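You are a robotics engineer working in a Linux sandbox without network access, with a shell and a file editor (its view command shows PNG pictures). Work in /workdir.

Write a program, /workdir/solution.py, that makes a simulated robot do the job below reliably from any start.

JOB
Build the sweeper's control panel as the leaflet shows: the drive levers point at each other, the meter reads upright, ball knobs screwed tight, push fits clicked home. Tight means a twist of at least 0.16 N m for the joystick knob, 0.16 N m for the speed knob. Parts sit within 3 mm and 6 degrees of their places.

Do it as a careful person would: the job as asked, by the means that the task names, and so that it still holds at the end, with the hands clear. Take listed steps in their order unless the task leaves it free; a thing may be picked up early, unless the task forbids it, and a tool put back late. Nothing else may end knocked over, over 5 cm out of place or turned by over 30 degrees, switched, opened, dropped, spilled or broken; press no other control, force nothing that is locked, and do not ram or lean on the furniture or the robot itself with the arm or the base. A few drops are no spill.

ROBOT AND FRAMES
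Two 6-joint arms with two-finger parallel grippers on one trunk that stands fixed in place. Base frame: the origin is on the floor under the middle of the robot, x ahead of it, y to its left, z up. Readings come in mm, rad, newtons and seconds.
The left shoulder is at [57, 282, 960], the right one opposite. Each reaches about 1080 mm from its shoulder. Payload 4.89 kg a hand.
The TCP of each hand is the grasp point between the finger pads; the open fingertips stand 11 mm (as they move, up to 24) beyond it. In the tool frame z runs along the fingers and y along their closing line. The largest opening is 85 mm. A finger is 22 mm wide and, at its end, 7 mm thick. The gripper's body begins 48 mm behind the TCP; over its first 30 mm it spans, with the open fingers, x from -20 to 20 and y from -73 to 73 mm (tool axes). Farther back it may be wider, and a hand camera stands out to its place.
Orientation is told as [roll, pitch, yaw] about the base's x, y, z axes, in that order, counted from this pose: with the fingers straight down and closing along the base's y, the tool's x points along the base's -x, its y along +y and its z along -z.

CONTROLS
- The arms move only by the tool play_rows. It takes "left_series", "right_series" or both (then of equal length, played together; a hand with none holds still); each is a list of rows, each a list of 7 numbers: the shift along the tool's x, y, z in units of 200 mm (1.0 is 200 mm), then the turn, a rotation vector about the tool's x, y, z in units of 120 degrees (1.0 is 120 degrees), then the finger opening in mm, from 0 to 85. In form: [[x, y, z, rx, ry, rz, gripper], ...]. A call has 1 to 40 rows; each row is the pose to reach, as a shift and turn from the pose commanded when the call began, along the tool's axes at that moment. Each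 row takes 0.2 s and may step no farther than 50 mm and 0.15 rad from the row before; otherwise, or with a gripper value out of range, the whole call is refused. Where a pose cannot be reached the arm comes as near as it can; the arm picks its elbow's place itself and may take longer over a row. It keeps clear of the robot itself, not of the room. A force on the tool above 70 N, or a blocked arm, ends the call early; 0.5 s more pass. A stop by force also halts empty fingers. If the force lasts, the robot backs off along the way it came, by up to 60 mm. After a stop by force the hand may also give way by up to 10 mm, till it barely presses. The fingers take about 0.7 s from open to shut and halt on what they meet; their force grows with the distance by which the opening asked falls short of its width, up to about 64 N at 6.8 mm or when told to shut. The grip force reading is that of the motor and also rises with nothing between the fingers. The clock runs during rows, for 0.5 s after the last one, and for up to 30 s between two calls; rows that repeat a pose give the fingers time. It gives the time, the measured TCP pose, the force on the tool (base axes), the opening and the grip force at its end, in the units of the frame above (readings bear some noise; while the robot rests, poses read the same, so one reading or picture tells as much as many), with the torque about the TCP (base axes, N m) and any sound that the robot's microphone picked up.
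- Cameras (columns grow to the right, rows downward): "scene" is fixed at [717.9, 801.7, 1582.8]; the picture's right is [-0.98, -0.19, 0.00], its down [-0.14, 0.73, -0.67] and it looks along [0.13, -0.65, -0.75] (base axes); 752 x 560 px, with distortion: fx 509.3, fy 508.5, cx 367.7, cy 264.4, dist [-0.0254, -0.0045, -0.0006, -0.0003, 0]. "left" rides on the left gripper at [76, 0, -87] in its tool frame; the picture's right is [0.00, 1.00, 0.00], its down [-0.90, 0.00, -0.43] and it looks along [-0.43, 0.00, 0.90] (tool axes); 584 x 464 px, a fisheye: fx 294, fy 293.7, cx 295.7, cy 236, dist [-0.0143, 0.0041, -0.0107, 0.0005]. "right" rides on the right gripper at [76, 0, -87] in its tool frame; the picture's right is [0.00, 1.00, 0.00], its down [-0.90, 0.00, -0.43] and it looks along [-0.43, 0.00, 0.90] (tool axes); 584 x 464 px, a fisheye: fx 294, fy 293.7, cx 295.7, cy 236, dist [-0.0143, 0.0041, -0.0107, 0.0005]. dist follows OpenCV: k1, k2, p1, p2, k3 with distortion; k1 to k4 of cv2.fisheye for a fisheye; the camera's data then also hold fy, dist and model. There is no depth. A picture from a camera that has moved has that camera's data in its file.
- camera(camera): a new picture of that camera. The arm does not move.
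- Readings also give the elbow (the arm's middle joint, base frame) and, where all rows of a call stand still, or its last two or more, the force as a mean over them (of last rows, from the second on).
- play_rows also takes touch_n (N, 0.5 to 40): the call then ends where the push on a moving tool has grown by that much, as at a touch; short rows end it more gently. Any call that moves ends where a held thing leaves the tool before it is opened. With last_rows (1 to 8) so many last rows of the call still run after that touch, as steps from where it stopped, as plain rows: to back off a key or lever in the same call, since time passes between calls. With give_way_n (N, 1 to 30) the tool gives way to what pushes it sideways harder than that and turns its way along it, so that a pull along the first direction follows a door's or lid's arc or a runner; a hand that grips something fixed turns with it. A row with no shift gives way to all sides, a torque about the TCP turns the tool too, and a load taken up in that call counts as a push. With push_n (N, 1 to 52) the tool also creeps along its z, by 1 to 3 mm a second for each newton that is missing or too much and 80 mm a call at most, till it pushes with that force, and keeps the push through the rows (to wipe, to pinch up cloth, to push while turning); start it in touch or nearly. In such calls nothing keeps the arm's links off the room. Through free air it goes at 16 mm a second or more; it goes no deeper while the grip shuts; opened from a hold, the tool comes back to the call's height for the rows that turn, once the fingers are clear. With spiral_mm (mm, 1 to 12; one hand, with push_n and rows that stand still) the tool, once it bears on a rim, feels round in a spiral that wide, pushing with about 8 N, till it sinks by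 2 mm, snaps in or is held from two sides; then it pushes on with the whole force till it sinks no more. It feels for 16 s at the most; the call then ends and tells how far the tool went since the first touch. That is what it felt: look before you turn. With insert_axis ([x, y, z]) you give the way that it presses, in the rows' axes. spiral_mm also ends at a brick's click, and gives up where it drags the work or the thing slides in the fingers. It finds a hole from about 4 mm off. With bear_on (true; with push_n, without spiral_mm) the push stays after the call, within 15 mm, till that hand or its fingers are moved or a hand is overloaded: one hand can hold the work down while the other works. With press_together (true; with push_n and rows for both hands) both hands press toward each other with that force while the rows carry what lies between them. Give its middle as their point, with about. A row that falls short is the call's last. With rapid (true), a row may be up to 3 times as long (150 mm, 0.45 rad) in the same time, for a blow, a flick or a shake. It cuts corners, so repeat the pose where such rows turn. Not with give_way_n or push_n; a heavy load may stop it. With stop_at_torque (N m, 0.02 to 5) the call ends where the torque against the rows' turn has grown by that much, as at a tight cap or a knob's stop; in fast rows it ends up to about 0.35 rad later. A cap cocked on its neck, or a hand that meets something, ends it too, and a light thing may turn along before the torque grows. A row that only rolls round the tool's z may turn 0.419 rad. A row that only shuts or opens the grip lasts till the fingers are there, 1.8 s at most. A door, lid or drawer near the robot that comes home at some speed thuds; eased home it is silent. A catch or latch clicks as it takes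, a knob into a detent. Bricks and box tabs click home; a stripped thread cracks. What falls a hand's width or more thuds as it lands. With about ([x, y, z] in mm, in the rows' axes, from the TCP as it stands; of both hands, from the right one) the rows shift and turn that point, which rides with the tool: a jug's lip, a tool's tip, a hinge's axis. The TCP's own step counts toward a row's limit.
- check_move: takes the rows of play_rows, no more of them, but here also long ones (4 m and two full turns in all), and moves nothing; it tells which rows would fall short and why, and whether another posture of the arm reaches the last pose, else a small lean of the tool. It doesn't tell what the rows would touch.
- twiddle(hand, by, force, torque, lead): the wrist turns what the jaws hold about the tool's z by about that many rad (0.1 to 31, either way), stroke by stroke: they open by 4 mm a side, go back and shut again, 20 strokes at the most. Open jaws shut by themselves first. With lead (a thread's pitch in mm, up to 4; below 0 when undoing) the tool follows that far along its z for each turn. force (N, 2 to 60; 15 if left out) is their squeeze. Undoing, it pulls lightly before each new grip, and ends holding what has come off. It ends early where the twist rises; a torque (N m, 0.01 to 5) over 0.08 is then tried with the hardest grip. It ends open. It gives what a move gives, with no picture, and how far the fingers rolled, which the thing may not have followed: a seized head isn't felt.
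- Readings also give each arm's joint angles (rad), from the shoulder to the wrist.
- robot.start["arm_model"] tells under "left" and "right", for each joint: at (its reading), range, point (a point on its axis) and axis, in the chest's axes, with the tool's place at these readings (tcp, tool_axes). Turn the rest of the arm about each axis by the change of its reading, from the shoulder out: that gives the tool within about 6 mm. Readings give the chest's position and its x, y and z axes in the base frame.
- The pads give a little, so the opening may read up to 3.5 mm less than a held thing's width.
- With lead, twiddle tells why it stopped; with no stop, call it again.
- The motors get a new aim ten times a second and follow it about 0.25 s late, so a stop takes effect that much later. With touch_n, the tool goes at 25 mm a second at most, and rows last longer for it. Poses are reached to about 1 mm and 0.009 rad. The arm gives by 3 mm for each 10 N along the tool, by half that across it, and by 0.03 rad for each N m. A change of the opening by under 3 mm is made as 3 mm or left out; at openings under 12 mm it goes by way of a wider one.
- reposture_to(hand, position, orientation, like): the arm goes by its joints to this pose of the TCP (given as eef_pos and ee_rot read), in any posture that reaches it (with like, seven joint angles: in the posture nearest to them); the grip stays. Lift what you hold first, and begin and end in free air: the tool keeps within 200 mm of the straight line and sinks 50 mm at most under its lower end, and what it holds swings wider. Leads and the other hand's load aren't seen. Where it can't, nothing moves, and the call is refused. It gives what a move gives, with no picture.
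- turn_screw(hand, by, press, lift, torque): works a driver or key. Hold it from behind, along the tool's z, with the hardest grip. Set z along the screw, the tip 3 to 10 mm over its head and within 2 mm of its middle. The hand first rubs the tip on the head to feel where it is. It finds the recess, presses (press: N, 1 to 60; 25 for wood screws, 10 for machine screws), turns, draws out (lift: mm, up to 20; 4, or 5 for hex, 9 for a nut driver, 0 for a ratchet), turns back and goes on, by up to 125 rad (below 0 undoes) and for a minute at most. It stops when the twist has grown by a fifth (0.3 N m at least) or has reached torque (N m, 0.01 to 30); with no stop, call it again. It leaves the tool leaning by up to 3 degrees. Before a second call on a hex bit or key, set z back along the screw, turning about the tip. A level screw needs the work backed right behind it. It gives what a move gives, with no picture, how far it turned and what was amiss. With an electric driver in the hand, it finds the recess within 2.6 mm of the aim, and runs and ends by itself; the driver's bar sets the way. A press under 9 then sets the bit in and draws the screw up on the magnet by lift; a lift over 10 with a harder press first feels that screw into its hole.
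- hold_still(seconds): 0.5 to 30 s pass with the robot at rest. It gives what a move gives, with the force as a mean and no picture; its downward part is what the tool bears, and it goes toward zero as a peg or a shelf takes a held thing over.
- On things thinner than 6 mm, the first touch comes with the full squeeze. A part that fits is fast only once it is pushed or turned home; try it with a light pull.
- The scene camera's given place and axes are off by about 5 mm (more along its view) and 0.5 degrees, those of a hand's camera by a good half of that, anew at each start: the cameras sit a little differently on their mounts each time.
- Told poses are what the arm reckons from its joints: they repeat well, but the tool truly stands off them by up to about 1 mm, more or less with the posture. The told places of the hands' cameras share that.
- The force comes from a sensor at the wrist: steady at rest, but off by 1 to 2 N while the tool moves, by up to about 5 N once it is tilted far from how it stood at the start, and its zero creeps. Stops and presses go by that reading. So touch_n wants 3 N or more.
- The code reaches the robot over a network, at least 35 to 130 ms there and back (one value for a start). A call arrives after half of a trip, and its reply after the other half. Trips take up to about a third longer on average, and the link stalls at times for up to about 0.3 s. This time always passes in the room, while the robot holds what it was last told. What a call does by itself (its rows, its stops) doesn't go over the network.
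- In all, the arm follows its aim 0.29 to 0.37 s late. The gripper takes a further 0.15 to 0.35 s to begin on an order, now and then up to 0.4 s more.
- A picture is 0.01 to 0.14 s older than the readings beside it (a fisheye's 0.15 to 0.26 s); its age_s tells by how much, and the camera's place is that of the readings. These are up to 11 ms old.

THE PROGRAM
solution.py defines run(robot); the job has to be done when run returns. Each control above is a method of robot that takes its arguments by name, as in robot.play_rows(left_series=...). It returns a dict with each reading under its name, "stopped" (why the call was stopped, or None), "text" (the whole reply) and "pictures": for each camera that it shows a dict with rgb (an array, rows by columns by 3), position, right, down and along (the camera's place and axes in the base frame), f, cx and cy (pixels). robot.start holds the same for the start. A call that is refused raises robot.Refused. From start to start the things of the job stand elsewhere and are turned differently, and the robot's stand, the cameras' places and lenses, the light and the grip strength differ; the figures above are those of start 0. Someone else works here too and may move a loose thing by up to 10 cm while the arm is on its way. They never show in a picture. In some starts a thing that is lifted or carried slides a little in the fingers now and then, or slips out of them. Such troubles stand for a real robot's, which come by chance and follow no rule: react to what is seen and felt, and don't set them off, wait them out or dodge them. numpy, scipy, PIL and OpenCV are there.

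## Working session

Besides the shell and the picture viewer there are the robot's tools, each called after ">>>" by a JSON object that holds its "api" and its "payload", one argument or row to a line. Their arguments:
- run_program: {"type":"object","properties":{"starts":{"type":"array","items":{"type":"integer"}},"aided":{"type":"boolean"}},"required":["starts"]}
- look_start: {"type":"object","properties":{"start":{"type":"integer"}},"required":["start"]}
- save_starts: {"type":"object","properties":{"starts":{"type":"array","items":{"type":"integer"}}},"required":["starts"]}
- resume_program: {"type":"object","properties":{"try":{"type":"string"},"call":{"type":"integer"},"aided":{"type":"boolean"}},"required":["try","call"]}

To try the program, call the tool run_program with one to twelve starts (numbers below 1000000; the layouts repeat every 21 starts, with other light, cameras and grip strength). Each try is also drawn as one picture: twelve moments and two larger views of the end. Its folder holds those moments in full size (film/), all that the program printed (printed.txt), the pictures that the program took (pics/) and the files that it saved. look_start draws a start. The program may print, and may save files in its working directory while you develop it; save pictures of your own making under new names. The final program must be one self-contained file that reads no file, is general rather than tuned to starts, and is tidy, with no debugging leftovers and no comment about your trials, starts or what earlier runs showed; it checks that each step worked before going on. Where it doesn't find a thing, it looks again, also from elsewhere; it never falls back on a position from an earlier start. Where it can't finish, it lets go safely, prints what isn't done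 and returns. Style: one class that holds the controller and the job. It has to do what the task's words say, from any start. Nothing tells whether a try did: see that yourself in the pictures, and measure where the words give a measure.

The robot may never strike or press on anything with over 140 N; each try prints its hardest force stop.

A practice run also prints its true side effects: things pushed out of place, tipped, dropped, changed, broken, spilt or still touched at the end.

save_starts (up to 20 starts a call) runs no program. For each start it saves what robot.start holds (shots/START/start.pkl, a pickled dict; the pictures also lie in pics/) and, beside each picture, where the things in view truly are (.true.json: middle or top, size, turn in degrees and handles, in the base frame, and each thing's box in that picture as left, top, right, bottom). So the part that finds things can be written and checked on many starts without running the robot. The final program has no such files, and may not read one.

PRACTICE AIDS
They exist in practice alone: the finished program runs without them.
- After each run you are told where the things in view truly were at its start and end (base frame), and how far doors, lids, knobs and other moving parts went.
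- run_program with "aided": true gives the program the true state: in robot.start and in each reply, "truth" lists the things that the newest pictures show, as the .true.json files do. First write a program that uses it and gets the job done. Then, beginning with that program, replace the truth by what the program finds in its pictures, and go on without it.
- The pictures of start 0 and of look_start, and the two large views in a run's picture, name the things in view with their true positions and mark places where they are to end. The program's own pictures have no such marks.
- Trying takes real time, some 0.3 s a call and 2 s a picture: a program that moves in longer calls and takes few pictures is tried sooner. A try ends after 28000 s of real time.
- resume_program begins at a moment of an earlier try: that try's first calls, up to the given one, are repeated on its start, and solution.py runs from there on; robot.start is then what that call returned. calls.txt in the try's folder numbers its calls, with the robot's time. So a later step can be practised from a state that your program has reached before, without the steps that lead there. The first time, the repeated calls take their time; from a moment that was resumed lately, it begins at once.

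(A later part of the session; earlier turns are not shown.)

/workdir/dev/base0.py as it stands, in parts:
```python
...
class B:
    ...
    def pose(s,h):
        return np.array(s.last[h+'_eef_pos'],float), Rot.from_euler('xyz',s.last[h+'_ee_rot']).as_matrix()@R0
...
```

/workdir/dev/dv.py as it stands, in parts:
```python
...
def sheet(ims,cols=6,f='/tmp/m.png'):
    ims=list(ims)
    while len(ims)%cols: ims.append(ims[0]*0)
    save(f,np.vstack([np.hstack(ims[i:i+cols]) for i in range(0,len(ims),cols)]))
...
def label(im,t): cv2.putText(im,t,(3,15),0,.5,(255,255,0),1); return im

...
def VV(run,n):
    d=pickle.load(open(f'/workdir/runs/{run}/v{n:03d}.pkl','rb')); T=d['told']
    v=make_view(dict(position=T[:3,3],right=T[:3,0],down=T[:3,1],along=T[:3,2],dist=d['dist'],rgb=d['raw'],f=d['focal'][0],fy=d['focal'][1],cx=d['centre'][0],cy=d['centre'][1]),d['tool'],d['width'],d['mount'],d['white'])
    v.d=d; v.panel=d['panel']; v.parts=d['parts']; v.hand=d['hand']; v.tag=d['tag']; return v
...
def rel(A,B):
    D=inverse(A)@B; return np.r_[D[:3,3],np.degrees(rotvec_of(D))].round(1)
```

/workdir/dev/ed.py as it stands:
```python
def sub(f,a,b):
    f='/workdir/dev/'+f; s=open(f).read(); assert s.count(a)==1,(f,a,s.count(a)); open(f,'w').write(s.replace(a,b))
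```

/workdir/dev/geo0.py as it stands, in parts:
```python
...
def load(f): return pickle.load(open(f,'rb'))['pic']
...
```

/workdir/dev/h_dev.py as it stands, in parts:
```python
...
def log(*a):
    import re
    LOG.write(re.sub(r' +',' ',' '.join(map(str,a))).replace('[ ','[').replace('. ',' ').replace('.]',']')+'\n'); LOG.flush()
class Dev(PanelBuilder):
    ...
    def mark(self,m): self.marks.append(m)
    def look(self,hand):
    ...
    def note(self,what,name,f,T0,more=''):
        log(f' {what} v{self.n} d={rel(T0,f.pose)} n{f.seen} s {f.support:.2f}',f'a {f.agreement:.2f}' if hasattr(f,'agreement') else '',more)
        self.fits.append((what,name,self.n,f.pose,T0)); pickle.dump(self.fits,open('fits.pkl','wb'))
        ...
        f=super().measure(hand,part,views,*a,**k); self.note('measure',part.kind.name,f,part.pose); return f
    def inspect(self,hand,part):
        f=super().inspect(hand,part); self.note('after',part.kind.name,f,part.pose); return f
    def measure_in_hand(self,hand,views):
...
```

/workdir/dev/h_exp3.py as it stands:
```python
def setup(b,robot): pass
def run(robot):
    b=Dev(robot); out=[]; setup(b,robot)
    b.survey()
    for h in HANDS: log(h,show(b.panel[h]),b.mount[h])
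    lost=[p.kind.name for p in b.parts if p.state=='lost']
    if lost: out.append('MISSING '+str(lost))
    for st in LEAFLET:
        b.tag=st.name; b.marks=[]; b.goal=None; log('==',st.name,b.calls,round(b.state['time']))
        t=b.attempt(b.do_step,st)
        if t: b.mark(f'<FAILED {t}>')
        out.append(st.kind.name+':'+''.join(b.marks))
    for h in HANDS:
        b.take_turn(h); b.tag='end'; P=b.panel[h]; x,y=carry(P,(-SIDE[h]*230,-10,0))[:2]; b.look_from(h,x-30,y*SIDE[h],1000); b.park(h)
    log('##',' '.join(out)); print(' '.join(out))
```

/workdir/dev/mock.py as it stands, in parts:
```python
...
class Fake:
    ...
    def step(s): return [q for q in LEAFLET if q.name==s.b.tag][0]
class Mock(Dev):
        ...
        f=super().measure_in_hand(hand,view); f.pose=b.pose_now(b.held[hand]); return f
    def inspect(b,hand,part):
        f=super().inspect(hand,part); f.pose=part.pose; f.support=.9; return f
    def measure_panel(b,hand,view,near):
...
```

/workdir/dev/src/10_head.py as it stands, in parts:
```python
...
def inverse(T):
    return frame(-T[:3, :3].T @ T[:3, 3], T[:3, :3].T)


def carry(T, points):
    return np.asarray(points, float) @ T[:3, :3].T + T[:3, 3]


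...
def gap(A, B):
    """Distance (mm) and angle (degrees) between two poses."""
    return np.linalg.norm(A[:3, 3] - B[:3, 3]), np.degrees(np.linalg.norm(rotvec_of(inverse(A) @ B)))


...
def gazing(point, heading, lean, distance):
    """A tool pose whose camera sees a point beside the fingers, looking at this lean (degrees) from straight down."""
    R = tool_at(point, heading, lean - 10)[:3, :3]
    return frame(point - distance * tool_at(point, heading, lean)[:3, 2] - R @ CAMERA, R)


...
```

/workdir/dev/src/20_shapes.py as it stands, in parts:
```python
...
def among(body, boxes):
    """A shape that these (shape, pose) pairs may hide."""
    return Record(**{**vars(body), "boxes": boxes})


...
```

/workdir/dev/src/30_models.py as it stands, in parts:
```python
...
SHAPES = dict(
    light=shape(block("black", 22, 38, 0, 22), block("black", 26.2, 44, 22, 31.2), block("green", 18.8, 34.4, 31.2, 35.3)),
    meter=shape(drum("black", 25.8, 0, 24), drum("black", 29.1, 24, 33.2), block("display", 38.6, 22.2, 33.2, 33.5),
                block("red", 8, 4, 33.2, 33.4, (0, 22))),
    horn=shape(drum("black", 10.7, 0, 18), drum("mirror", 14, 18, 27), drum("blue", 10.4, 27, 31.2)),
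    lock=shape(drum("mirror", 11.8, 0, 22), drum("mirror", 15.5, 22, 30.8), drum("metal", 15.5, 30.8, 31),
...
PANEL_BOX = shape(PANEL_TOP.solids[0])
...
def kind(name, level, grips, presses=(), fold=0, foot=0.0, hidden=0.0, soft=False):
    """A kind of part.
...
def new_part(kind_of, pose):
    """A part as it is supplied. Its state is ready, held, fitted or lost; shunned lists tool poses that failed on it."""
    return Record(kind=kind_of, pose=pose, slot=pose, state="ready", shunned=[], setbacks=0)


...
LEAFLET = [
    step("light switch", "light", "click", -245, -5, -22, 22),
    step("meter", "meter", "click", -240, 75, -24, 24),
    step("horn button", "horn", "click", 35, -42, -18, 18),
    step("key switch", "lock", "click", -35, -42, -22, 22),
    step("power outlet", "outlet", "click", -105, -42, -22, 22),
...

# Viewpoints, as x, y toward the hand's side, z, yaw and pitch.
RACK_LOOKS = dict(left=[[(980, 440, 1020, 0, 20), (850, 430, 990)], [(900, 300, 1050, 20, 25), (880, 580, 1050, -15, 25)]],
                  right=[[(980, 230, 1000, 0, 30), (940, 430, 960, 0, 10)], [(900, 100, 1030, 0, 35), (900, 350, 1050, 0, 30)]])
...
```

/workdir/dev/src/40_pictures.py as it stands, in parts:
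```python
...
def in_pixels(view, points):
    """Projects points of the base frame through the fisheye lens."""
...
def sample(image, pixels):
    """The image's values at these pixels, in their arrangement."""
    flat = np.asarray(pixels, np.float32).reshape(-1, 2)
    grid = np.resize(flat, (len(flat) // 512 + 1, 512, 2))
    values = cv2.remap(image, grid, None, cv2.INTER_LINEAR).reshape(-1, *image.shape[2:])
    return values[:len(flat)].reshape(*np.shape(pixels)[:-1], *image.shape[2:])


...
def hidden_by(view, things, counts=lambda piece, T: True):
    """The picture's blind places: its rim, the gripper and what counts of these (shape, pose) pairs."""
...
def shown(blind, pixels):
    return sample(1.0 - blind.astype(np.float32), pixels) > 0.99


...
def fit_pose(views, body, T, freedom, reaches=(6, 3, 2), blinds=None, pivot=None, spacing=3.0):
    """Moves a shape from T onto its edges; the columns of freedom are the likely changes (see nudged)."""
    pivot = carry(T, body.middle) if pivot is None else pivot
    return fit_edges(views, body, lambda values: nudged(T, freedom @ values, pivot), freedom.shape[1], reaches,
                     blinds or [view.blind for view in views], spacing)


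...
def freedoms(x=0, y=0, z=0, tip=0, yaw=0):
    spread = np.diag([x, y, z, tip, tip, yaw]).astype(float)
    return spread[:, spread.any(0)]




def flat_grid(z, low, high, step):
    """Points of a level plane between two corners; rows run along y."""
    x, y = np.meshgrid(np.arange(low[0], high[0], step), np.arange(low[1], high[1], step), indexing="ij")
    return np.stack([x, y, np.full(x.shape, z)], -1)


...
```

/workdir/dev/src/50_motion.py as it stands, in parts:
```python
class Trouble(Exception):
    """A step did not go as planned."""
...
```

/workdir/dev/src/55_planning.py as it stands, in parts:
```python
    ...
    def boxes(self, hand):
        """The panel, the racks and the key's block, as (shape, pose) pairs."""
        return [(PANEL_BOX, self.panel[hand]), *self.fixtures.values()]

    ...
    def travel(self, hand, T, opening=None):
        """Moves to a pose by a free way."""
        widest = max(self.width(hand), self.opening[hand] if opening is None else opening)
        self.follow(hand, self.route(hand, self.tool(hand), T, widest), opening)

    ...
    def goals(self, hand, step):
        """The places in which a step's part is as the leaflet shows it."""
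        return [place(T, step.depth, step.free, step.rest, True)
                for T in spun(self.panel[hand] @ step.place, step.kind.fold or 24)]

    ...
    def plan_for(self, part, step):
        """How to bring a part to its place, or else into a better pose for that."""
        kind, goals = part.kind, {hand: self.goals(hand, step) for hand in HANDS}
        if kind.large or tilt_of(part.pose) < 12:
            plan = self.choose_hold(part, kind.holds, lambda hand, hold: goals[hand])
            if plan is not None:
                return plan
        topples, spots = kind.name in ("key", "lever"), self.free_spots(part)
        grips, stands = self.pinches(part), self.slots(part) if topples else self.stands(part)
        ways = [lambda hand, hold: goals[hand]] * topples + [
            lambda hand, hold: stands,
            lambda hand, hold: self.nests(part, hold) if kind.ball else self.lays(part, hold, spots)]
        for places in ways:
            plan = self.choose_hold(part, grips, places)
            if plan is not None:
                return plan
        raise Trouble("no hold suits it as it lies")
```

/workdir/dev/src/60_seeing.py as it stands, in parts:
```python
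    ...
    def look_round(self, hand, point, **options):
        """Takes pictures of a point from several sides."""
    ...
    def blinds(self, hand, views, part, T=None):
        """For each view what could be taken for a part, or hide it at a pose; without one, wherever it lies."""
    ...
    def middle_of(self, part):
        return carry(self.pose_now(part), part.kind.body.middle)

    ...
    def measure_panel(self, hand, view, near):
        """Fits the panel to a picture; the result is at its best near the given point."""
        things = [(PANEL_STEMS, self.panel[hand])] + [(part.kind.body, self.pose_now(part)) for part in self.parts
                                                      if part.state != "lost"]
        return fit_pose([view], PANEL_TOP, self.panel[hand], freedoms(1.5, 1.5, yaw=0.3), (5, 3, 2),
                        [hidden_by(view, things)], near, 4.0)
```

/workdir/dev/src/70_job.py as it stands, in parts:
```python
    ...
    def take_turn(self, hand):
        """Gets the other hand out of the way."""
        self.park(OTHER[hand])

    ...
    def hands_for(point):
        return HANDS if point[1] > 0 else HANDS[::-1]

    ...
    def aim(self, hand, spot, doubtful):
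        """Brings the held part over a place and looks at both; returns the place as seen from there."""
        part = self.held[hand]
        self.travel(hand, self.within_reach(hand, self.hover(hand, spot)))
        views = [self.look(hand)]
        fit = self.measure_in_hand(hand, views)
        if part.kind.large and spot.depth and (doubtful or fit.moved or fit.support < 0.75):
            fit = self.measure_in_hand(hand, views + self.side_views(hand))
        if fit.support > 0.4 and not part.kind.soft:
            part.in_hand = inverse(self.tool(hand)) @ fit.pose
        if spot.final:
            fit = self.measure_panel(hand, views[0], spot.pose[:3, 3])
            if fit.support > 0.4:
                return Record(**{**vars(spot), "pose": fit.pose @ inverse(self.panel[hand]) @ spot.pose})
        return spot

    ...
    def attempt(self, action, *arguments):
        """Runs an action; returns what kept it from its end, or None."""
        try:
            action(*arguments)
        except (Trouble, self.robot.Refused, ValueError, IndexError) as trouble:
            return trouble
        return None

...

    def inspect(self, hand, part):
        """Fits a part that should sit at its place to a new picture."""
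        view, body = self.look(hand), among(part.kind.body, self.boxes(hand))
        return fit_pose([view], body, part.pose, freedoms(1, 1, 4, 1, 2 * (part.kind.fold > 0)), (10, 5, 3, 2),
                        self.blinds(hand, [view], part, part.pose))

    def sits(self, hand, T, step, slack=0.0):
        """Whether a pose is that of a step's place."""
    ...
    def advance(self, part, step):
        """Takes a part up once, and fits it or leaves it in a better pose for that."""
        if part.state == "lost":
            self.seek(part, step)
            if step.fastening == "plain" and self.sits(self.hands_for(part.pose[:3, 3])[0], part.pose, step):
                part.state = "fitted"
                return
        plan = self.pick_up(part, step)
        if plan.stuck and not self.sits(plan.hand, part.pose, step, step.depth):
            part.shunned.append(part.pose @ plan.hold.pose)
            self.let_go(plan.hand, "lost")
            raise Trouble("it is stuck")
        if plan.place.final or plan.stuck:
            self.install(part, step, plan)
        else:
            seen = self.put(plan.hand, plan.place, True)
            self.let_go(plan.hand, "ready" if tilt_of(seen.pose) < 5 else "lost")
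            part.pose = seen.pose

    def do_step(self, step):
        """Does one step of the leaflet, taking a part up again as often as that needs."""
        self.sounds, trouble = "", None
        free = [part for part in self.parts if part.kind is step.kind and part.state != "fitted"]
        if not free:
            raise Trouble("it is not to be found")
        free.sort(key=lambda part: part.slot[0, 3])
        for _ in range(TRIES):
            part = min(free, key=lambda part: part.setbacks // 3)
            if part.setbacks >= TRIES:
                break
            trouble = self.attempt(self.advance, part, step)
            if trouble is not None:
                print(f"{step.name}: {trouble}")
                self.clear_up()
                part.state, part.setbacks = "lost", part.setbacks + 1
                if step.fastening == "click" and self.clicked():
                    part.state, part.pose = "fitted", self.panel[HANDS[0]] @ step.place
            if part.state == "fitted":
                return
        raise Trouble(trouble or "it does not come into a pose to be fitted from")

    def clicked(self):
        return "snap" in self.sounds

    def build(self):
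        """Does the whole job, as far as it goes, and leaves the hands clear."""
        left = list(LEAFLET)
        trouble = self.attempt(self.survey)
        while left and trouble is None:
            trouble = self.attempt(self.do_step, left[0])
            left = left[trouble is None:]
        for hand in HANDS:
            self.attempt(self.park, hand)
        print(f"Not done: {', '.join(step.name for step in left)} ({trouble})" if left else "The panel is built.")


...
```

View /tmp/m.png

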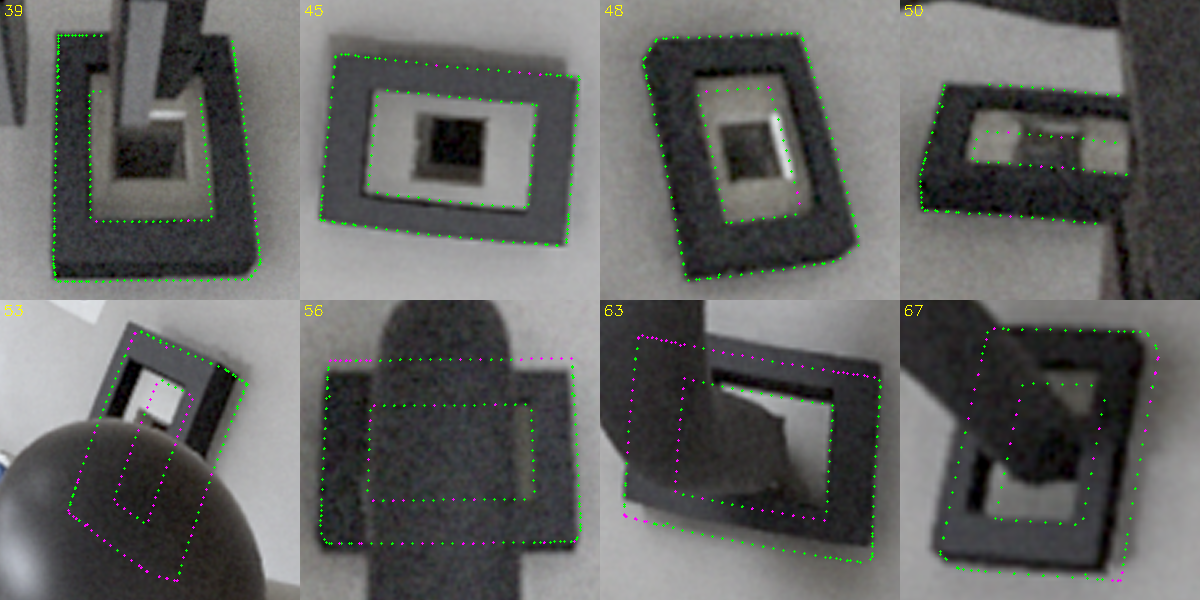

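```bash
cd /workdir/dev; export OMP_NUM_THREADS=1; cat > t39.py <<'E'
from dv import *
run='020_start55'
ims=[]
for n in (49,51,53,55,59,61,65,66):
    v=VV(run,n); d=pickle.load(open(f'/workdir/runs/{run}/v{n:03d}.pkl','rb'))
    P=d['panel']; T=P@LEAFLET[9].place
    g=flat_grid(10.5,(-40,-45),(40,45),0.3)
    im=np.ascontiguousarray((255*np.clip(sample(v.rgb,in_pixels(v,carry(T,g)))*.6,0,1)**.6).astype(np.uint8))
    for a,b in ((41.8,57.6),(27.2,39)):
        cv2.rectangle(im,(int((45-b/2)/.3),int((40-a/2)/.3)),(int((45+b/2)/.3),int((40+a/2)/.3)),(0,255,0),1)
    ims.append(label(im,str(n)))
sheet(ims,4)
E
python t39.py; ls /workdir/runs/020_start55/film; cat /workdir/runs/020_start55/printed.txt | head
```

```text
00_0s.png
01_41s.png
02_63s.png
03_104s.png
04_151s.png
05_199s.png
06_275s.png
07_354s.png
08_580s.png
09_915s.png
10_1019s.png
11_1166s.png
brake handle: it slipped out of the fingers
light:!p36 meter:!p27 horn:sp!p22 lock:!p15 outlet:p31T!p35 key:!p0 cover:!p20 boot: seal:sp seal: speed: joystick: brake:THUDDROPseek!p32 broom:!p22 lever:p14 lever:p15 rest:!p19 bar:!p16 bar:!p16
```

View /tmp/m.png

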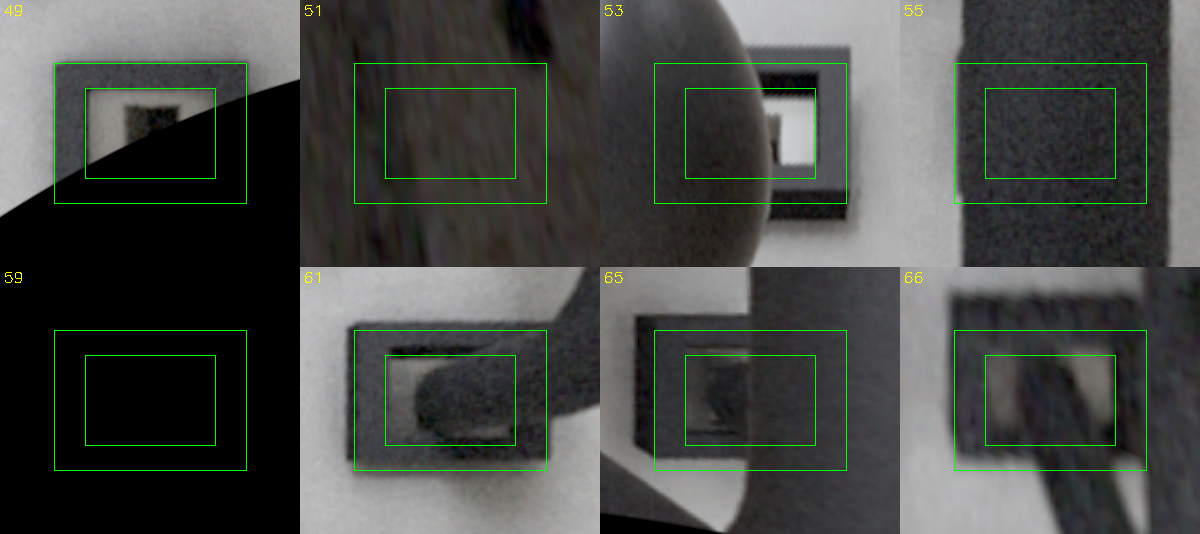

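```bash
cd /workdir/dev; export OMP_NUM_THREADS=1; ls /workdir/runs/020_start55 | grep -v '^v0'; cat > t40.py <<'E'
from dv import *
import os
for run in sorted(os.path.basename(r) for r in glob.glob('/workdir/runs/0*') if os.path.basename(r)[:3] in sys.argv[1:]):
    fs=sorted(glob.glob(f'/workdir/runs/{run}/v*.pkl'))
    out={8:[],9:[]}
    for f in fs[36:]:
        d=pickle.load(open(f,'rb')); n=int(f[-7:-4])
        if sum(k=='seal' and s=='fitted' for k,X,s in d['parts'])<2: continue
        v=VV(run,n); P=d['panel']
        for i in out:
            T=P@LEAFLET[i].place
            if not shown(v.blind,in_pixels(v,T[:3,3][None]))[0] or np.linalg.norm(v.pose[:3,3]-T[:3,3])>330: continue
            things=[(SHAPES[k],X) for k,X,s in d['parts'] if k in('lever','bar','rest','boot','joystick')]
            q=fit_pose([v],among(SHAPES['seal'],[(PANEL_BOX,P)]),T,freedoms(3,3,.3,.5,3),(10,5,3,2),[hidden_by(v,things)])
            if q.seen>70 and q.support>.7: out[i].append(f'{n}:{rel(T,q.pose)[0]:.1f},{rel(T,q.pose)[1]:.1f}')
    print(run,' | '.join(' '.join(o[:1]+o[-1:]) for o in out.values()))
E
python t40.py 014 017 020
```

```text
calls.txt
film
film.png
fits.pkl
log.txt
pics
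printed.txt
solution.py
014_start37  | 37:0.5,0.6 38:0.3,0.6
014_start42  | 
014_start44  | 
014_start45  | 
017_start50 57:0.1,-1.7 77:-0.2,0.3 | 49:-0.0,-0.7 73:-0.2,-0.7
017_start51 58:-0.4,-0.4 79:-0.1,0.4 | 50:-0.6,-0.2 75:-0.6,0.1
017_start52 61:0.5,-0.2 81:0.5,0.7 | 53:-0.2,0.1 79:-0.8,-0.1
017_start53 63:0.3,0.4 75:0.1,0.6 | 46:-0.2,-0.3 71:-1.5,-0.1
017_start54 55:-0.0,-0.5 74:1.2,-0.2 | 46:-0.4,-0.3 67:-0.7,-0.8
017_start55 71:0.7,0.1 81:1.1,-0.5 | 49:-0.3,-0.1 74:0.4,-0.0
017_start56 59:0.6,-1.4 79:1.0,-0.3 | 50:-0.1,-0.6 75:-0.7,-1.1
017_start57 53:0.2,-2.3 73:0.2,0.5 | 45:0.7,-1.2 69:-1.2,-0.2
020_start51 47:-0.4,-0.1 63:-0.5,0.8 | 41:-0.4,0.1 60:-0.8,-0.3
020_start53 54:0.4,0.1 62:0.1,0.2 | 41:-1.2,1.0 59:-1.6,-0.1
020_start55 48:0.3,0.4 66:1.0,0.7 | 41:-1.4,0.4 63:-3.3,-0.0
020_start56 48:0.1,-1.7 66:-0.3,0.5 | 42:-0.9,0.5 62:-0.6,-1.0
```

```bash
cd /workdir/dev; python - <<'E'
from ed import sub
sub('src/60_seeing.py','''                        [hidden_by(view, things)], near, 4.0)''','''                        [hidden_by(view, things)], near, 4.0)

    def drift(self, hand, view, near):
        """The small move that takes a place on the panel to where a picture shows it."""
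        fit = self.measure_panel(hand, view, near)
        return fit.pose @ inverse(self.panel[hand]) if fit.support > 0.4 else np.eye(4)''')
sub('src/70_job.py','''        if spot.final:
            fit = self.measure_panel(hand, views[0], spot.pose[:3, 3])
            if fit.support > 0.4:
                return Record(**{**vars(spot), "pose": fit.pose @ inverse(self.panel[hand]) @ spot.pose})
        return spot''','''        if spot.final:
            return Record(**{**vars(spot), "pose": self.drift(hand, views[0], spot.pose[:3, 3]) @ spot.pose})
        return spot''')
sub('src/70_job.py','''        return fit_pose([view], body, part.pose, freedoms(1, 1, 4, 1, 2 * (part.kind.fold > 0)), (10, 5, 3, 2),
                        self.blinds(hand, [view], part, part.pose))''','''        fit = fit_pose([view], body, part.pose, freedoms(1, 1, 4, 1, 2 * (part.kind.fold > 0)), (10, 5, 3, 2),
                       self.blinds(hand, [view], part, part.pose))
        fit.pose = inverse(self.drift(hand, view, part.pose[:3, 3])) @ fit.pose
        return fit''')
sub('src/70_job.py','''part.pose, step):
                part.state = "fitted"''','''part.pose, step, -0.5):
                part.state = "fitted"''')
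sub('src/70_job.py','''            if part.state == "fitted":
                return
        raise Trouble(trouble or "it does not come into a pose to be fitted from")
''','''            if part.state == "fitted":
                part.step = step
                return
        raise Trouble(trouble or "it does not come into a pose to be fitted from")

    def review(self):
        """Looks at the seals again, which only lie in their places, and fits anew what has been moved."""
        for part in [part for part in self.parts if part.kind.name == "seal"]:
            hand, point = self.hands_for(part.pose[:3, 3])[0], self.middle_of(part)
            self.take_turn(hand)
            self.travel(hand, gazing(point, *self.clear_sight(hand, part)), 85)
            fit = self.inspect(hand, part)
            if fit.support < 0.5 or not self.sits(hand, fit.pose, part.step, -0.8):
                part.state = "lost"
                self.do_step(part.step)
''')
E
grep -n "def viewpoints" -A22 src/60_seeing.py | head -5
```

```text
13:    def viewpoints(self, hand, point, count=3, leans=(25, 35, 45, 55), distances=(230, 290, 360)):
14-        """Free poses from which a hand sees a point, from sides as different as can be had."""
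15-        things, options, chosen = self.obstacles(hand), [], []
16-        for heading, lean, distance in product(range(-135, 136, 15), leans, distances):
17-            T = gazing(point, heading, lean, distance)
```

```bash
cd /workdir/dev; python - <<'E'
from ed import sub
sub('src/70_job.py','''            hand, point = self.hands_for(part.pose[:3, 3])[0], self.middle_of(part)
            self.take_turn(hand)
            self.travel(hand, gazing(point, *self.clear_sight(hand, part)), 85)
            fit = self.inspect(hand, part)
            if fit.support < 0.5 or not self.sits(hand, fit.pose, part.step, -0.8):
''','''            hand = self.hands_for(part.pose[:3, 3])[0]
            views = self.look_round(hand, self.middle_of(part), count=2, leans=(15, 25, 35), distances=(200, 260, 320))
            fit = max((self.inspect(hand, part, view) for view in views), key=lambda fit: fit.support * fit.seen)
            if fit.support < 0.5 or not self.sits(hand, fit.pose, part.step, -0.8):
''')
sub('src/70_job.py','''    def inspect(self, hand, part):
        """Fits a part that should sit at its place to a new picture."""
        view, body = self.look(hand), among(part.kind.body, self.boxes(hand))
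''','''    def inspect(self, hand, part, view):
        """Fits a part that should sit at its place to a picture."""
        body = among(part.kind.body, self.boxes(hand))
''')
sub('src/70_job.py','fit = self.inspect(hand, part)\n','fit = self.inspect(hand, part, self.look(hand))\n')
sub('src/70_job.py','''            if part.state == "fitted":
                part.step = step
                return
''','''            if part.state == "fitted":
                part.step = step
                return
''')
sub('src/70_job.py','''            left = left[trouble is None:]
''','''            if trouble is None and left.pop(0).name in REVIEW_AFTER:
                trouble = self.attempt(self.review)
''')
sub('src/70_job.py','''        print(f"Not done: {', '.join(step.name for step in left)} ({trouble})" if left else "The panel is built.")''',
'''        undone = [step.name for step in LEAFLET if not any(part.step is step and part.state == "fitted" for part in self.parts)]
        print(f"Not done: {', '.join(undone)} ({trouble})" if undone else "The panel is built.")''')
sub('src/30_models.py','state="ready", shunned=[], setbacks=0)','state="ready", step=None, shunned=[], setbacks=0)')
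sub('src/30_models.py','''
# Viewpoints''','''REVIEW_AFTER = "broom knob", "front grab bar"

# Viewpoints''')
sub('src/55_planning.py','''        ways = [lambda hand, hold: goals[hand]] * topples + [''','''        ways = [lambda hand, hold: goals[hand]] * (topples or part.step is not None) + [''')
sub('h_dev.py','''    def inspect(self,hand,part):
        f=super().inspect(hand,part); self.note('after',part.kind.name,f,part.pose); return f''','''    def inspect(self,hand,part,view):
        f=super().inspect(hand,part,view); G=min(self.goals(hand,part.step or [q for q in LEAFLET if q.name==self.tag][0]),key=lambda g:gap(g.pose,f.pose)[1])
        self.note('after',part.kind.name,f,G.pose); return f''')
sub('h_exp3.py',"""        out.append(st.kind""","""        if st.name in REVIEW_AFTER:
            log('== review'); b.mark('R'); t=b.attempt(b.review)
            if t: b.mark(f'<REVIEW {t}>')
        out.append(st.kind""")
sub('mock.py',"""    def inspect(b,hand,part):
        f=super().inspect(hand,part);""","""    def inspect(b,hand,part,view):
        f=super().inspect(hand,part,view);""")
open('h_drop.py','w').write('''
def setup(b,robot):
    rng=np.random.default_rng(int(abs(sum(robot.start['right_eef_pos']))*10)+SALT)
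    w=np.array([WEIGHT.get(s.kind.name,1.0) for s in LEAFLET])
    b.drops={LEAFLET[i].name:[rng.random()**1.2] for i in rng.choice(len(LEAFLET),NDROP,replace=False,p=w/w.sum())}
    log('drops',b.drops)
SALT=0; NDROP=5; WEIGHT=dict(rest=2,speed=0.7,joystick=0.7,seal=0.6)
''')
E
python build.py h_dev.py h_exp3.py; export OMP_NUM_THREADS=1 OPENBLAS_NUM_THREADS=1; timeout 250 python mock.py 5 2>&1 | tail -30; grep -A6 '== review' /tmp/mock/log.txt | cut -c1-150; python build.py h_dev.py h_exp3.py h_drop.py
```

```text
light:!p0 meter:!p0 horn:!p0 lock:!p0 outlet:p0T!p0 key:!p0 cover:!p0 boot: seal: seal: speed: joystick: brake:!p0 broom:!p0R lever:side!p0 lever:side!p0 rest:side!p0 bar:sidep0T!p0 bar:sidep0T!p0R
5 sim 684 cpu 32
== review
 panel d=[0.03 -0.43 0 ] yaw -0.0 n315 s 0.02
 after v36 d=[0.4 0 3.2 0.1 -0 -0.2] n135 s 0.08 
 panel d=[-0.41 -0.49 0 ] yaw -0.0 n312 s 0.02
 after v36 d=[-0 1.5 11.2 0.2 -0.1 0.8] n158 s 0.12 
 panel d=[-0.58 0.6 0 ] yaw 0.1 n345 s 0.08
 after v38 d=[-0 -0.8 -5.5 -0.1 0 -0.3] n104 s 0.21 
--
== review
 panel d=[-0.02 -0.24 0 ] yaw -0.0 n203 s 0.03
 after v59 d=[0.1 -0.3 2.3 0.1 0 0 ] n99 s 0.12 
 panel d=[0.08 0.04 0 ] yaw 0.0 n142 s 0.08
 after v59 d=[0 -0 -0.1 -0 -0 0 ] n91 s 0.03 
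 panel d=[0.11 0.54 0 ] yaw -0.0 n131 s 0.03
 after v61 d=[-0 -0 -0.1 -0 -0 0.1] n92 s 0.01 
```

>>> {"api": "run_program", "payload": {
  "starts": [21,22,23,24],
  "aided": true
}}

```text
start 21: the program ran to its end; ended at 7129 s after 2249 calls; force stops 0; side effects: none; picture: runs/021_start21/film.png
truly, at the start (base frame, mm): control panel middle [834.0, 6.0, 819.0], turned -87.0 degrees; drive lever middle [877.0, 469.0, 835.0], turned -85.0 degrees; lever seal middle [762.0, 515.0, 755.0], turned -98.0 degrees; drive lever middle [937.0, 474.0, 835.0], turned -85.0 degrees; lever seal middle [763.0, 425.0, 755.0], turned -114.0 degrees; joystick boot middle [794.0, -563.0, 769.0], turned -81.0 degrees; grab bar middle [1116.0, -186.0, 822.0], turned -86.0 degrees; grab bar middle [1046.0, -191.0, 822.0], turned -86.0 degrees; hand rest middle [998.0, 469.0, 812.0], turned -85.0 degrees; battery meter middle [682.0, 465.0, 767.0], turned -88.0 degrees; light switch middle [652.0, 336.0, 768.0], turned -116.0 degrees; horn button middle [646.0, -353.0, 766.0], turned -73.0 degrees; key switch middle [647.0, -415.0, 766.0], turned -86.0 degrees; ignition key middle [678.0, -514.0, 775.0], turned -70.0 degrees; power outlet middle [814.0, -365.0, 765.0], turned -91.0 degrees; outlet cover middle [798.0, -433.0, 760.0], turned -66.0 degrees
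truly, at the end (base frame, mm): control panel middle [834.0, 6.0, 819.0], turned -87.0 degrees; drive lever middle [1002.0, 134.0, 788.0], turned 80.0 degrees; lever seal middle [825.0, 176.0, 795.0], turned -87.0 degrees; drive lever middle [837.0, -35.0, 842.0], turned 93.0 degrees; lever seal middle [840.0, -94.0, 795.0], turned -87.0 degrees; joystick boot middle [836.0, -195.0, 809.0], turned -47.0 degrees; grab bar middle [748.0, 36.0, 828.0], turned -87.0 degrees; grab bar middle [917.0, 46.0, 828.0], turned -87.0 degrees; hand rest middle [761.0, -199.0, 819.0], turned -87.0 degrees; battery meter middle [895.0, 250.0, 783.0], turned -87.0 degrees; light switch middle [815.0, 250.0, 786.0], turned -86.0 degrees; horn button middle [795.0, -32.0, 789.0], turned -55.0 degrees; key switch middle [712.0, -266.0, 764.0], turned -159.0 degrees; ignition key middle [790.0, 39.0, 790.0], turned -87.0 degrees; power outlet middle [865.0, -324.0, 766.0], turned -65.0 degrees; outlet cover middle [788.0, 108.0, 791.0], turned 4.0 degrees
as it lies
power outlet: no hold suits it as it lies
power outlet: no hold suits it as it lies
power outlet: no hold suits it as it lies
power outlet: no hold suits it as it lies
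power outlet: no hold suits it as it lies
ignition key: it is not fast
ignition key: it is not fast
ignition key: it is not fast
ignition key: it is not fast
ignition key: it is not fast
ignition key: it is not fast
ignition key: it is not fast
ignition key: it is not fast
ignition key: it is not fast
ignition key: it is not fast
outlet cover: it slipped out of the fingers
outlet cover: it is not fast
outlet cover: it is not fast
outlet cover: it is not fast
outlet cover: the fingers closed to 21 mm on it
outlet cover: the fingers closed to 21 mm on it
outlet cover: it is not fast
outlet cover: it is not fast
outlet cover: the fingers closed to 21 mm on it
outlet cover: the fingers closed to 21 mm on it
right seal: it slipped out of the fingers
speed knob: it slipped out of the fingers
joystick knob: the fingers met something on their way to it
joystick knob: the fingers met something on their way to it
right drive lever: it slipped out of the fingers
right drive lever: no hold suits it as it lies
right drive lever: no hold suits it as it lies
right drive lever: it is not where it was
left drive lever: no hold suits it as it lies
left drive lever: no hold suits it as it lies
left drive lever: no hold suits it as it lies
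left drive lever: no hold suits it as it lies
left drive lever: no hold suits it as it lies
left drive lever: no hold suits it as it lies
left drive lever: no hold suits it as it lies
hand rest: it is not where it was
hand rest: no hold suits it as it lies
hand rest: it slipped out of the fingers
hand rest: no hold suits it as it lies
light:!p44 meter:p15T!DROPp16 horn:!p28 lock:forcedTHUDseekseekseekseekseekseekseekseekseek<FAILED no hold suits it as it lies> outlet:THUDDROPseekseekseekseekseekseekseekseekseek<FAILED no hold suits it as it lies> key:p6Tp57seekp6Tp56seekp7Tp57seekp7Tp58seekp8Tp58seekp8Tp56seekp8Tp55seekp6Tp54seekp7Tp58seekp8Tp56<FAILED it is not fast> cover:THUDDROPseekp7TDROPp60seekp10TDROPp58seekp8TDROPp58seekseekseekp8Tp59seekp10TDROPp59seekseek<FAILED the fingers closed to 21 mm on it> boot: seal:sp seal:forcedseekviaspspspspspsp speed:forcedTHUDseek joystick:seekseek brake:sp!p21 broom:!p38R lever:forcedseekseekseeksidep11 lever:seekseekseekseekseekseekseek<FAILED no hold suits it as it lies> rest:seekseekforcedseekseek!p17 bar:!p21 bar:!p16R

start 22: the program ran to its end; ended at 1547 s after 561 calls; force stops 0; side effects: none; picture: runs/021_start22/film.png
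truly, at the start (base frame, mm): control panel middle [820.0, 31.0, 819.0], turned -89.0 degrees; drive lever middle [878.0, 460.0, 835.0], turned -96.0 degrees; lever seal middle [786.0, 481.0, 755.0], turned -71.0 degrees; drive lever middle [937.0, 454.0, 835.0], turned -96.0 degrees; lever seal middle [790.0, 379.0, 755.0], turned -118.0 degrees; joystick boot middle [814.0, -551.0, 769.0], turned -108.0 degrees; grab bar middle [1127.0, -213.0, 822.0], turned -93.0 degrees; grab bar middle [1057.0, -209.0, 822.0], turned -93.0 degrees; hand rest middle [996.0, 437.0, 812.0], turned -96.0 degrees; battery meter middle [662.0, 461.0, 767.0], turned -66.0 degrees; light switch middle [697.0, 390.0, 768.0], turned -89.0 degrees; horn button middle [670.0, -339.0, 766.0], turned -101.0 degrees; key switch middle [660.0, -412.0, 766.0], turned -106.0 degrees; ignition key middle [722.0, -544.0, 775.0], turned -94.0 degrees; power outlet middle [797.0, -304.0, 765.0], turned -81.0 degrees; outlet cover middle [736.0, -447.0, 760.0], turned -87.0 degrees
truly, at the end (base frame, mm): control panel middle [820.0, 31.0, 819.0], turned -89.0 degrees; drive lever middle [821.0, -9.0, 842.0], turned 91.0 degrees; lever seal middle [817.0, 202.0, 795.0], turned 91.0 degrees; drive lever middle [819.0, 142.0, 842.0], turned -89.0 degrees; lever seal middle [822.0, -69.0, 795.0], turned -89.0 degrees; joystick boot middle [813.0, -168.0, 809.0], turned -119.0 degrees; grab bar middle [735.0, 65.0, 828.0], turned -89.0 degrees; grab bar middle [905.0, 68.0, 828.0], turned -89.0 degrees; hand rest middle [739.0, -170.0, 819.0], turned 91.0 degrees; battery meter middle [891.0, 273.0, 783.0], turned -89.0 degrees; light switch middle [811.0, 276.0, 786.0], turned -89.0 degrees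; horn button middle [779.0, -4.0, 789.0], turned -40.0 degrees; key switch middle [778.0, 66.0, 784.0], turned -90.0 degrees; ignition key middle [778.0, 66.0, 805.0], turned -89.0 degrees; power outlet middle [776.0, 136.0, 784.0], turned -50.0 degrees; outlet cover middle [776.0, 136.0, 800.0], turned -42.0 degrees
light switch: it slipped out of the fingers
horn button: it slipped out of the fingers
joystick boot: it slipped out of the fingers
left seal: it slipped out of the fingers
hand rest: it slipped out of the fingers
hand rest: it is not where it was
light:forcedseek!p29 meter:!p27 horn:forcedseekviaseekvia!p21 lock:!p14 outlet:!p26 key:sp!p0 cover:!p26 boot:forcedTHUDseek seal:forcedseek seal: speed: joystick: brake:!p18 broom:!p38R lever:p14 lever:p18 rest:forcedTHUDseekviaDROPseekvia!p13 bar:!p14 bar:!p15R

start 23: the program crashed; ended at 3547 s after 1063 calls; force stops 3, the hardest at 708 N; side effects: cp boot on the floor; picture: runs/021_start23/film.png
truly, at the start (base frame, mm): control panel middle [856.0, 31.0, 819.0], turned -89.0 degrees; drive lever middle [930.0, 466.0, 835.0], turned -89.0 degrees; lever seal middle [793.0, 514.0, 755.0], turned -80.0 degrees; drive lever middle [990.0, 467.0, 835.0], turned -89.0 degrees; lever seal middle [719.0, 391.0, 755.0], turned -115.0 degrees; joystick boot middle [797.0, -527.0, 769.0], turned -77.0 degrees; grab bar middle [1110.0, -246.0, 822.0], turned -92.0 degrees; grab bar middle [1040.0, -244.0, 822.0], turned -92.0 degrees; hand rest middle [1050.0, 457.0, 812.0], turned -89.0 degrees; battery meter middle [700.0, 513.0, 767.0], turned -67.0 degrees; light switch middle [651.0, 302.0, 768.0], turned -109.0 degrees; horn button middle [730.0, -362.0, 766.0], turned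 -58.0 degrees; key switch middle [642.0, -387.0, 766.0], turned -84.0 degrees; ignition key middle [662.0, -552.0, 775.0], turned -92.0 degrees; power outlet middle [680.0, -272.0, 765.0], turned -66.0 degrees; outlet cover middle [808.0, -405.0, 760.0], turned -126.0 degrees
truly, at the end (base frame, mm): control panel middle [856.0, 31.0, 819.0], turned -89.0 degrees; drive lever middle [857.0, -9.0, 842.0], turned 91.0 degrees; lever seal middle [859.0, -69.0, 795.0], turned -89.0 degrees; drive lever middle [854.0, 142.0, 842.0], turned -89.0 degrees; lever seal middle [851.0, 201.0, 795.0], turned -89.0 degrees; grab bar middle [1142.0, -184.0, 822.0], turned -84.0 degrees; grab bar middle [753.0, -505.0, 761.0], turned 60.0 degrees; hand rest middle [1201.0, 512.0, 760.0], turned -72.0 degrees; battery meter middle [925.0, 273.0, 783.0], turned -89.0 degrees; light switch middle [845.0, 276.0, 786.0], turned -88.0 degrees; horn button middle [815.0, -5.0, 789.0], turned -26.0 degrees; key switch middle [813.0, 65.0, 784.0], turned -89.0 degrees; ignition key middle [813.0, 65.0, 805.0], turned 92.0 degrees; power outlet middle [811.0, 135.0, 784.0], turned -34.0 degrees; outlet cover middle [811.0, 135.0, 800.0], turned -79.0 degrees; joystick knob middle [851.0, -169.0, 891.0], turned -91.0 degrees
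ne
front grab bar: the right arm did not get through: stopped in row 2 (right hand): the arm was blocked (forearm on something outside); the commanded pose is now the measured one
front grab bar: the right arm did not get through: stopped in row 2 (right hand): the arm was blocked (arm near the robot's body); the commanded pose is now the measured one
front grab bar: the right arm did not get through: stopped in row 2 (right hand): the arm was blocked (arm near the robot's body); the commanded pose is now the measured one
front grab bar: the right arm did not get through: stopped in row 2 (right hand): the arm was blocked (arm near the robot's body); the commanded pose is now the measured one
front grab bar: the right arm did not get through: stopped in row 2 (right hand): the arm was blocked (arm near the robot's body); the commanded pose is now the measured one
front grab bar: the right arm did not get through: stopped in row 2 (right hand): the arm was blocked (arm near the robot's body); the commanded pose is now the measured one
front grab bar: the right arm did not get through: stopped in row 2 (right hand): the arm was blocked (arm near the robot's body); the commanded pose is now the measured one
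Traceback (most recent call last):
  File "solution.py", line 2109, in run
    b.take_turn(h); b.tag='end'; P=b.panel[h]; x,y=carry(P,(-SIDE[h]*230,-10,0))[:2]; b.look_from(h,x-30,y*SIDE[h],1000); b.park(h)
    ~~~~~~~~~~~^^^
  File "solution.py", line 1707, in take_turn
    self.park(OTHER[hand])
    ~~~~~~~~~^^^^^^^^^^^^^
  File "solution.py", line 1703, in park
    self.travel(hand, T, 85)
    ~~~~~~~~~~~^^^^^^^^^^^^^
  File "solution.py", line 1248, in travel
    self.follow(hand, self.route(hand, self.tool(hand), T, widest), opening)
    ~~~~~~~~~~~^^^^^^^^^^^^^^^^^^^^^^^^^^^^^^^^^^^^^^^^^^^^^^^^^^^^^^^^^^^^^
  File "solution.py", line 2073, in follow
    super().follow(hand,path,opening,rest)
    ~~~~~~~~~~~~~~^^^^^^^^^^^^^^^^^^^^^^^^
  File "solution.py", line 1157, in follow
    raise Trouble(f"the {hand} arm did not get through: {stopped or 'it fell short'}")
<run_path>.Trouble: the right arm did not get through: stopped in row 2 (right hand): the arm was blocked (arm near the robot's body); the commanded pose is now the measured one

start 24: the program ran to its end; ended at 2721 s after 872 calls; force stops 1, the hardest at 70 N; side effects: none; picture: runs/021_start24/film.png
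truly, at the start (base frame, mm): control panel middle [808.0, 22.0, 819.0], turned -85.0 degrees; drive lever middle [892.0, 499.0, 835.0], turned -88.0 degrees; lever seal middle [811.0, 526.0, 755.0], turned -102.0 degrees; drive lever middle [952.0, 500.0, 835.0], turned -88.0 degrees; lever seal middle [797.0, 375.0, 755.0], turned -81.0 degrees; joystick boot middle [796.0, -531.0, 769.0], turned -59.0 degrees; grab bar middle [1065.0, -219.0, 822.0], turned -89.0 degrees; grab bar middle [995.0, -220.0, 822.0], turned -89.0 degrees; hand rest middle [1012.0, 492.0, 812.0], turned -88.0 degrees; battery meter middle [669.0, 497.0, 767.0], turned -46.0 degrees; light switch middle [697.0, 416.0, 768.0], turned -113.0 degrees; horn button middle [723.0, -328.0, 766.0], turned -113.0 degrees; key switch middle [718.0, -459.0, 766.0], turned -114.0 degrees; ignition key middle [707.0, -535.0, 775.0], turned -108.0 degrees; power outlet middle [777.0, -326.0, 765.0], turned -94.0 degrees; outlet cover middle [887.0, -473.0, 760.0], turned -125.0 degrees
truly, at the end (base frame, mm): control panel middle [766.0, 33.0, 819.0], turned -77.0 degrees; drive lever middle [775.0, -7.0, 842.0], turned 103.0 degrees; lever seal middle [790.0, -65.0, 795.0], turned 103.0 degrees; drive lever middle [741.0, 141.0, 842.0], turned -77.0 degrees; lever seal middle [727.0, 198.0, 795.0], turned -77.0 degrees; joystick boot middle [803.0, -164.0, 809.0], turned -20.0 degrees; grab bar middle [840.0, 87.0, 828.0], turned 103.0 degrees; grab bar middle [1047.0, 52.0, 775.0], turned -89.0 degrees; hand rest middle [730.0, -182.0, 819.0], turned -76.0 degrees; battery meter middle [783.0, 284.0, 783.0], turned -76.0 degrees; light switch middle [704.0, 270.0, 786.0], turned -77.0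 degrees; horn button middle [733.0, -11.0, 789.0], turned -85.0 degrees; key switch middle [717.0, 57.0, 784.0], turned -76.0 degrees; ignition key middle [717.0, 57.0, 806.0], turned -77.0 degrees; power outlet middle [701.0, 125.0, 784.0], turned -50.0 degrees; outlet cover middle [701.0, 125.0, 800.0], turned -67.0 degrees
meter: it is not where it was
meter: it slipped out of the fingers
key switch: it slipped out of the fingers
key switch: it is not where it was
key switch: it is not where it was
key switch: it is not where it was
joystick boot: it slipped out of the fingers
right seal: it slipped out of the fingers
back grab bar: it slipped out of the fingers
back grab bar: no hold suits it as it lies
back grab bar: no hold suits it as it lies
back grab bar: it is not where it was
front grab bar: the left arm did not get through: stopped in row 21 (left hand): the force on the tool passed its limit at 70 N (the readings are from after the stop); the commanded pose is now the measured one
front grab bar: the left arm did not get through: it fell short
front grab bar: there is no free way for the left hand
front grab bar: there is no free way for the left hand
front grab bar: there is no free way for the left hand
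front grab bar: there is no free way for the left hand
front grab bar: there is no free way for the left hand
left seal: the fingers met something on their way to it
left seal: the fingers met something on their way to it
left seal: the fingers met something on their way to it
left seal: the fingers met something on their way to it
left seal: the fingers met something on their way to it
left seal: the fingers met something on their way to it
left seal: the fingers met something on their way to it
left seal: the fingers met something on their way to it
left seal: the fingers met something on their way to it
left seal: the fingers met something on their way to it
light:!p36 meter:seekforcedseekvia!p28 horn:!p35 lock:forcedseekviaseekviaseekviaseekvia!p16 outlet:p32T!DROPp30 key:!p0 cover:!p27 boot:forcedTHUDseek seal: seal:forcedseek speed: joystick: brake:!p31 broom:!p38R lever:p14 lever:p18 rest:!p0 bar:forcedseekseekseekviaTHUD!p18 bar:seek70Nseekseekseekseekseekseek<FAILED there is no free way for the left hand>Rseekviaseekviaseekviaseekviaseekviaseekviaseekviaseekviaseekviaseekvia<REVIEW the fingers met something on their way to it>
```

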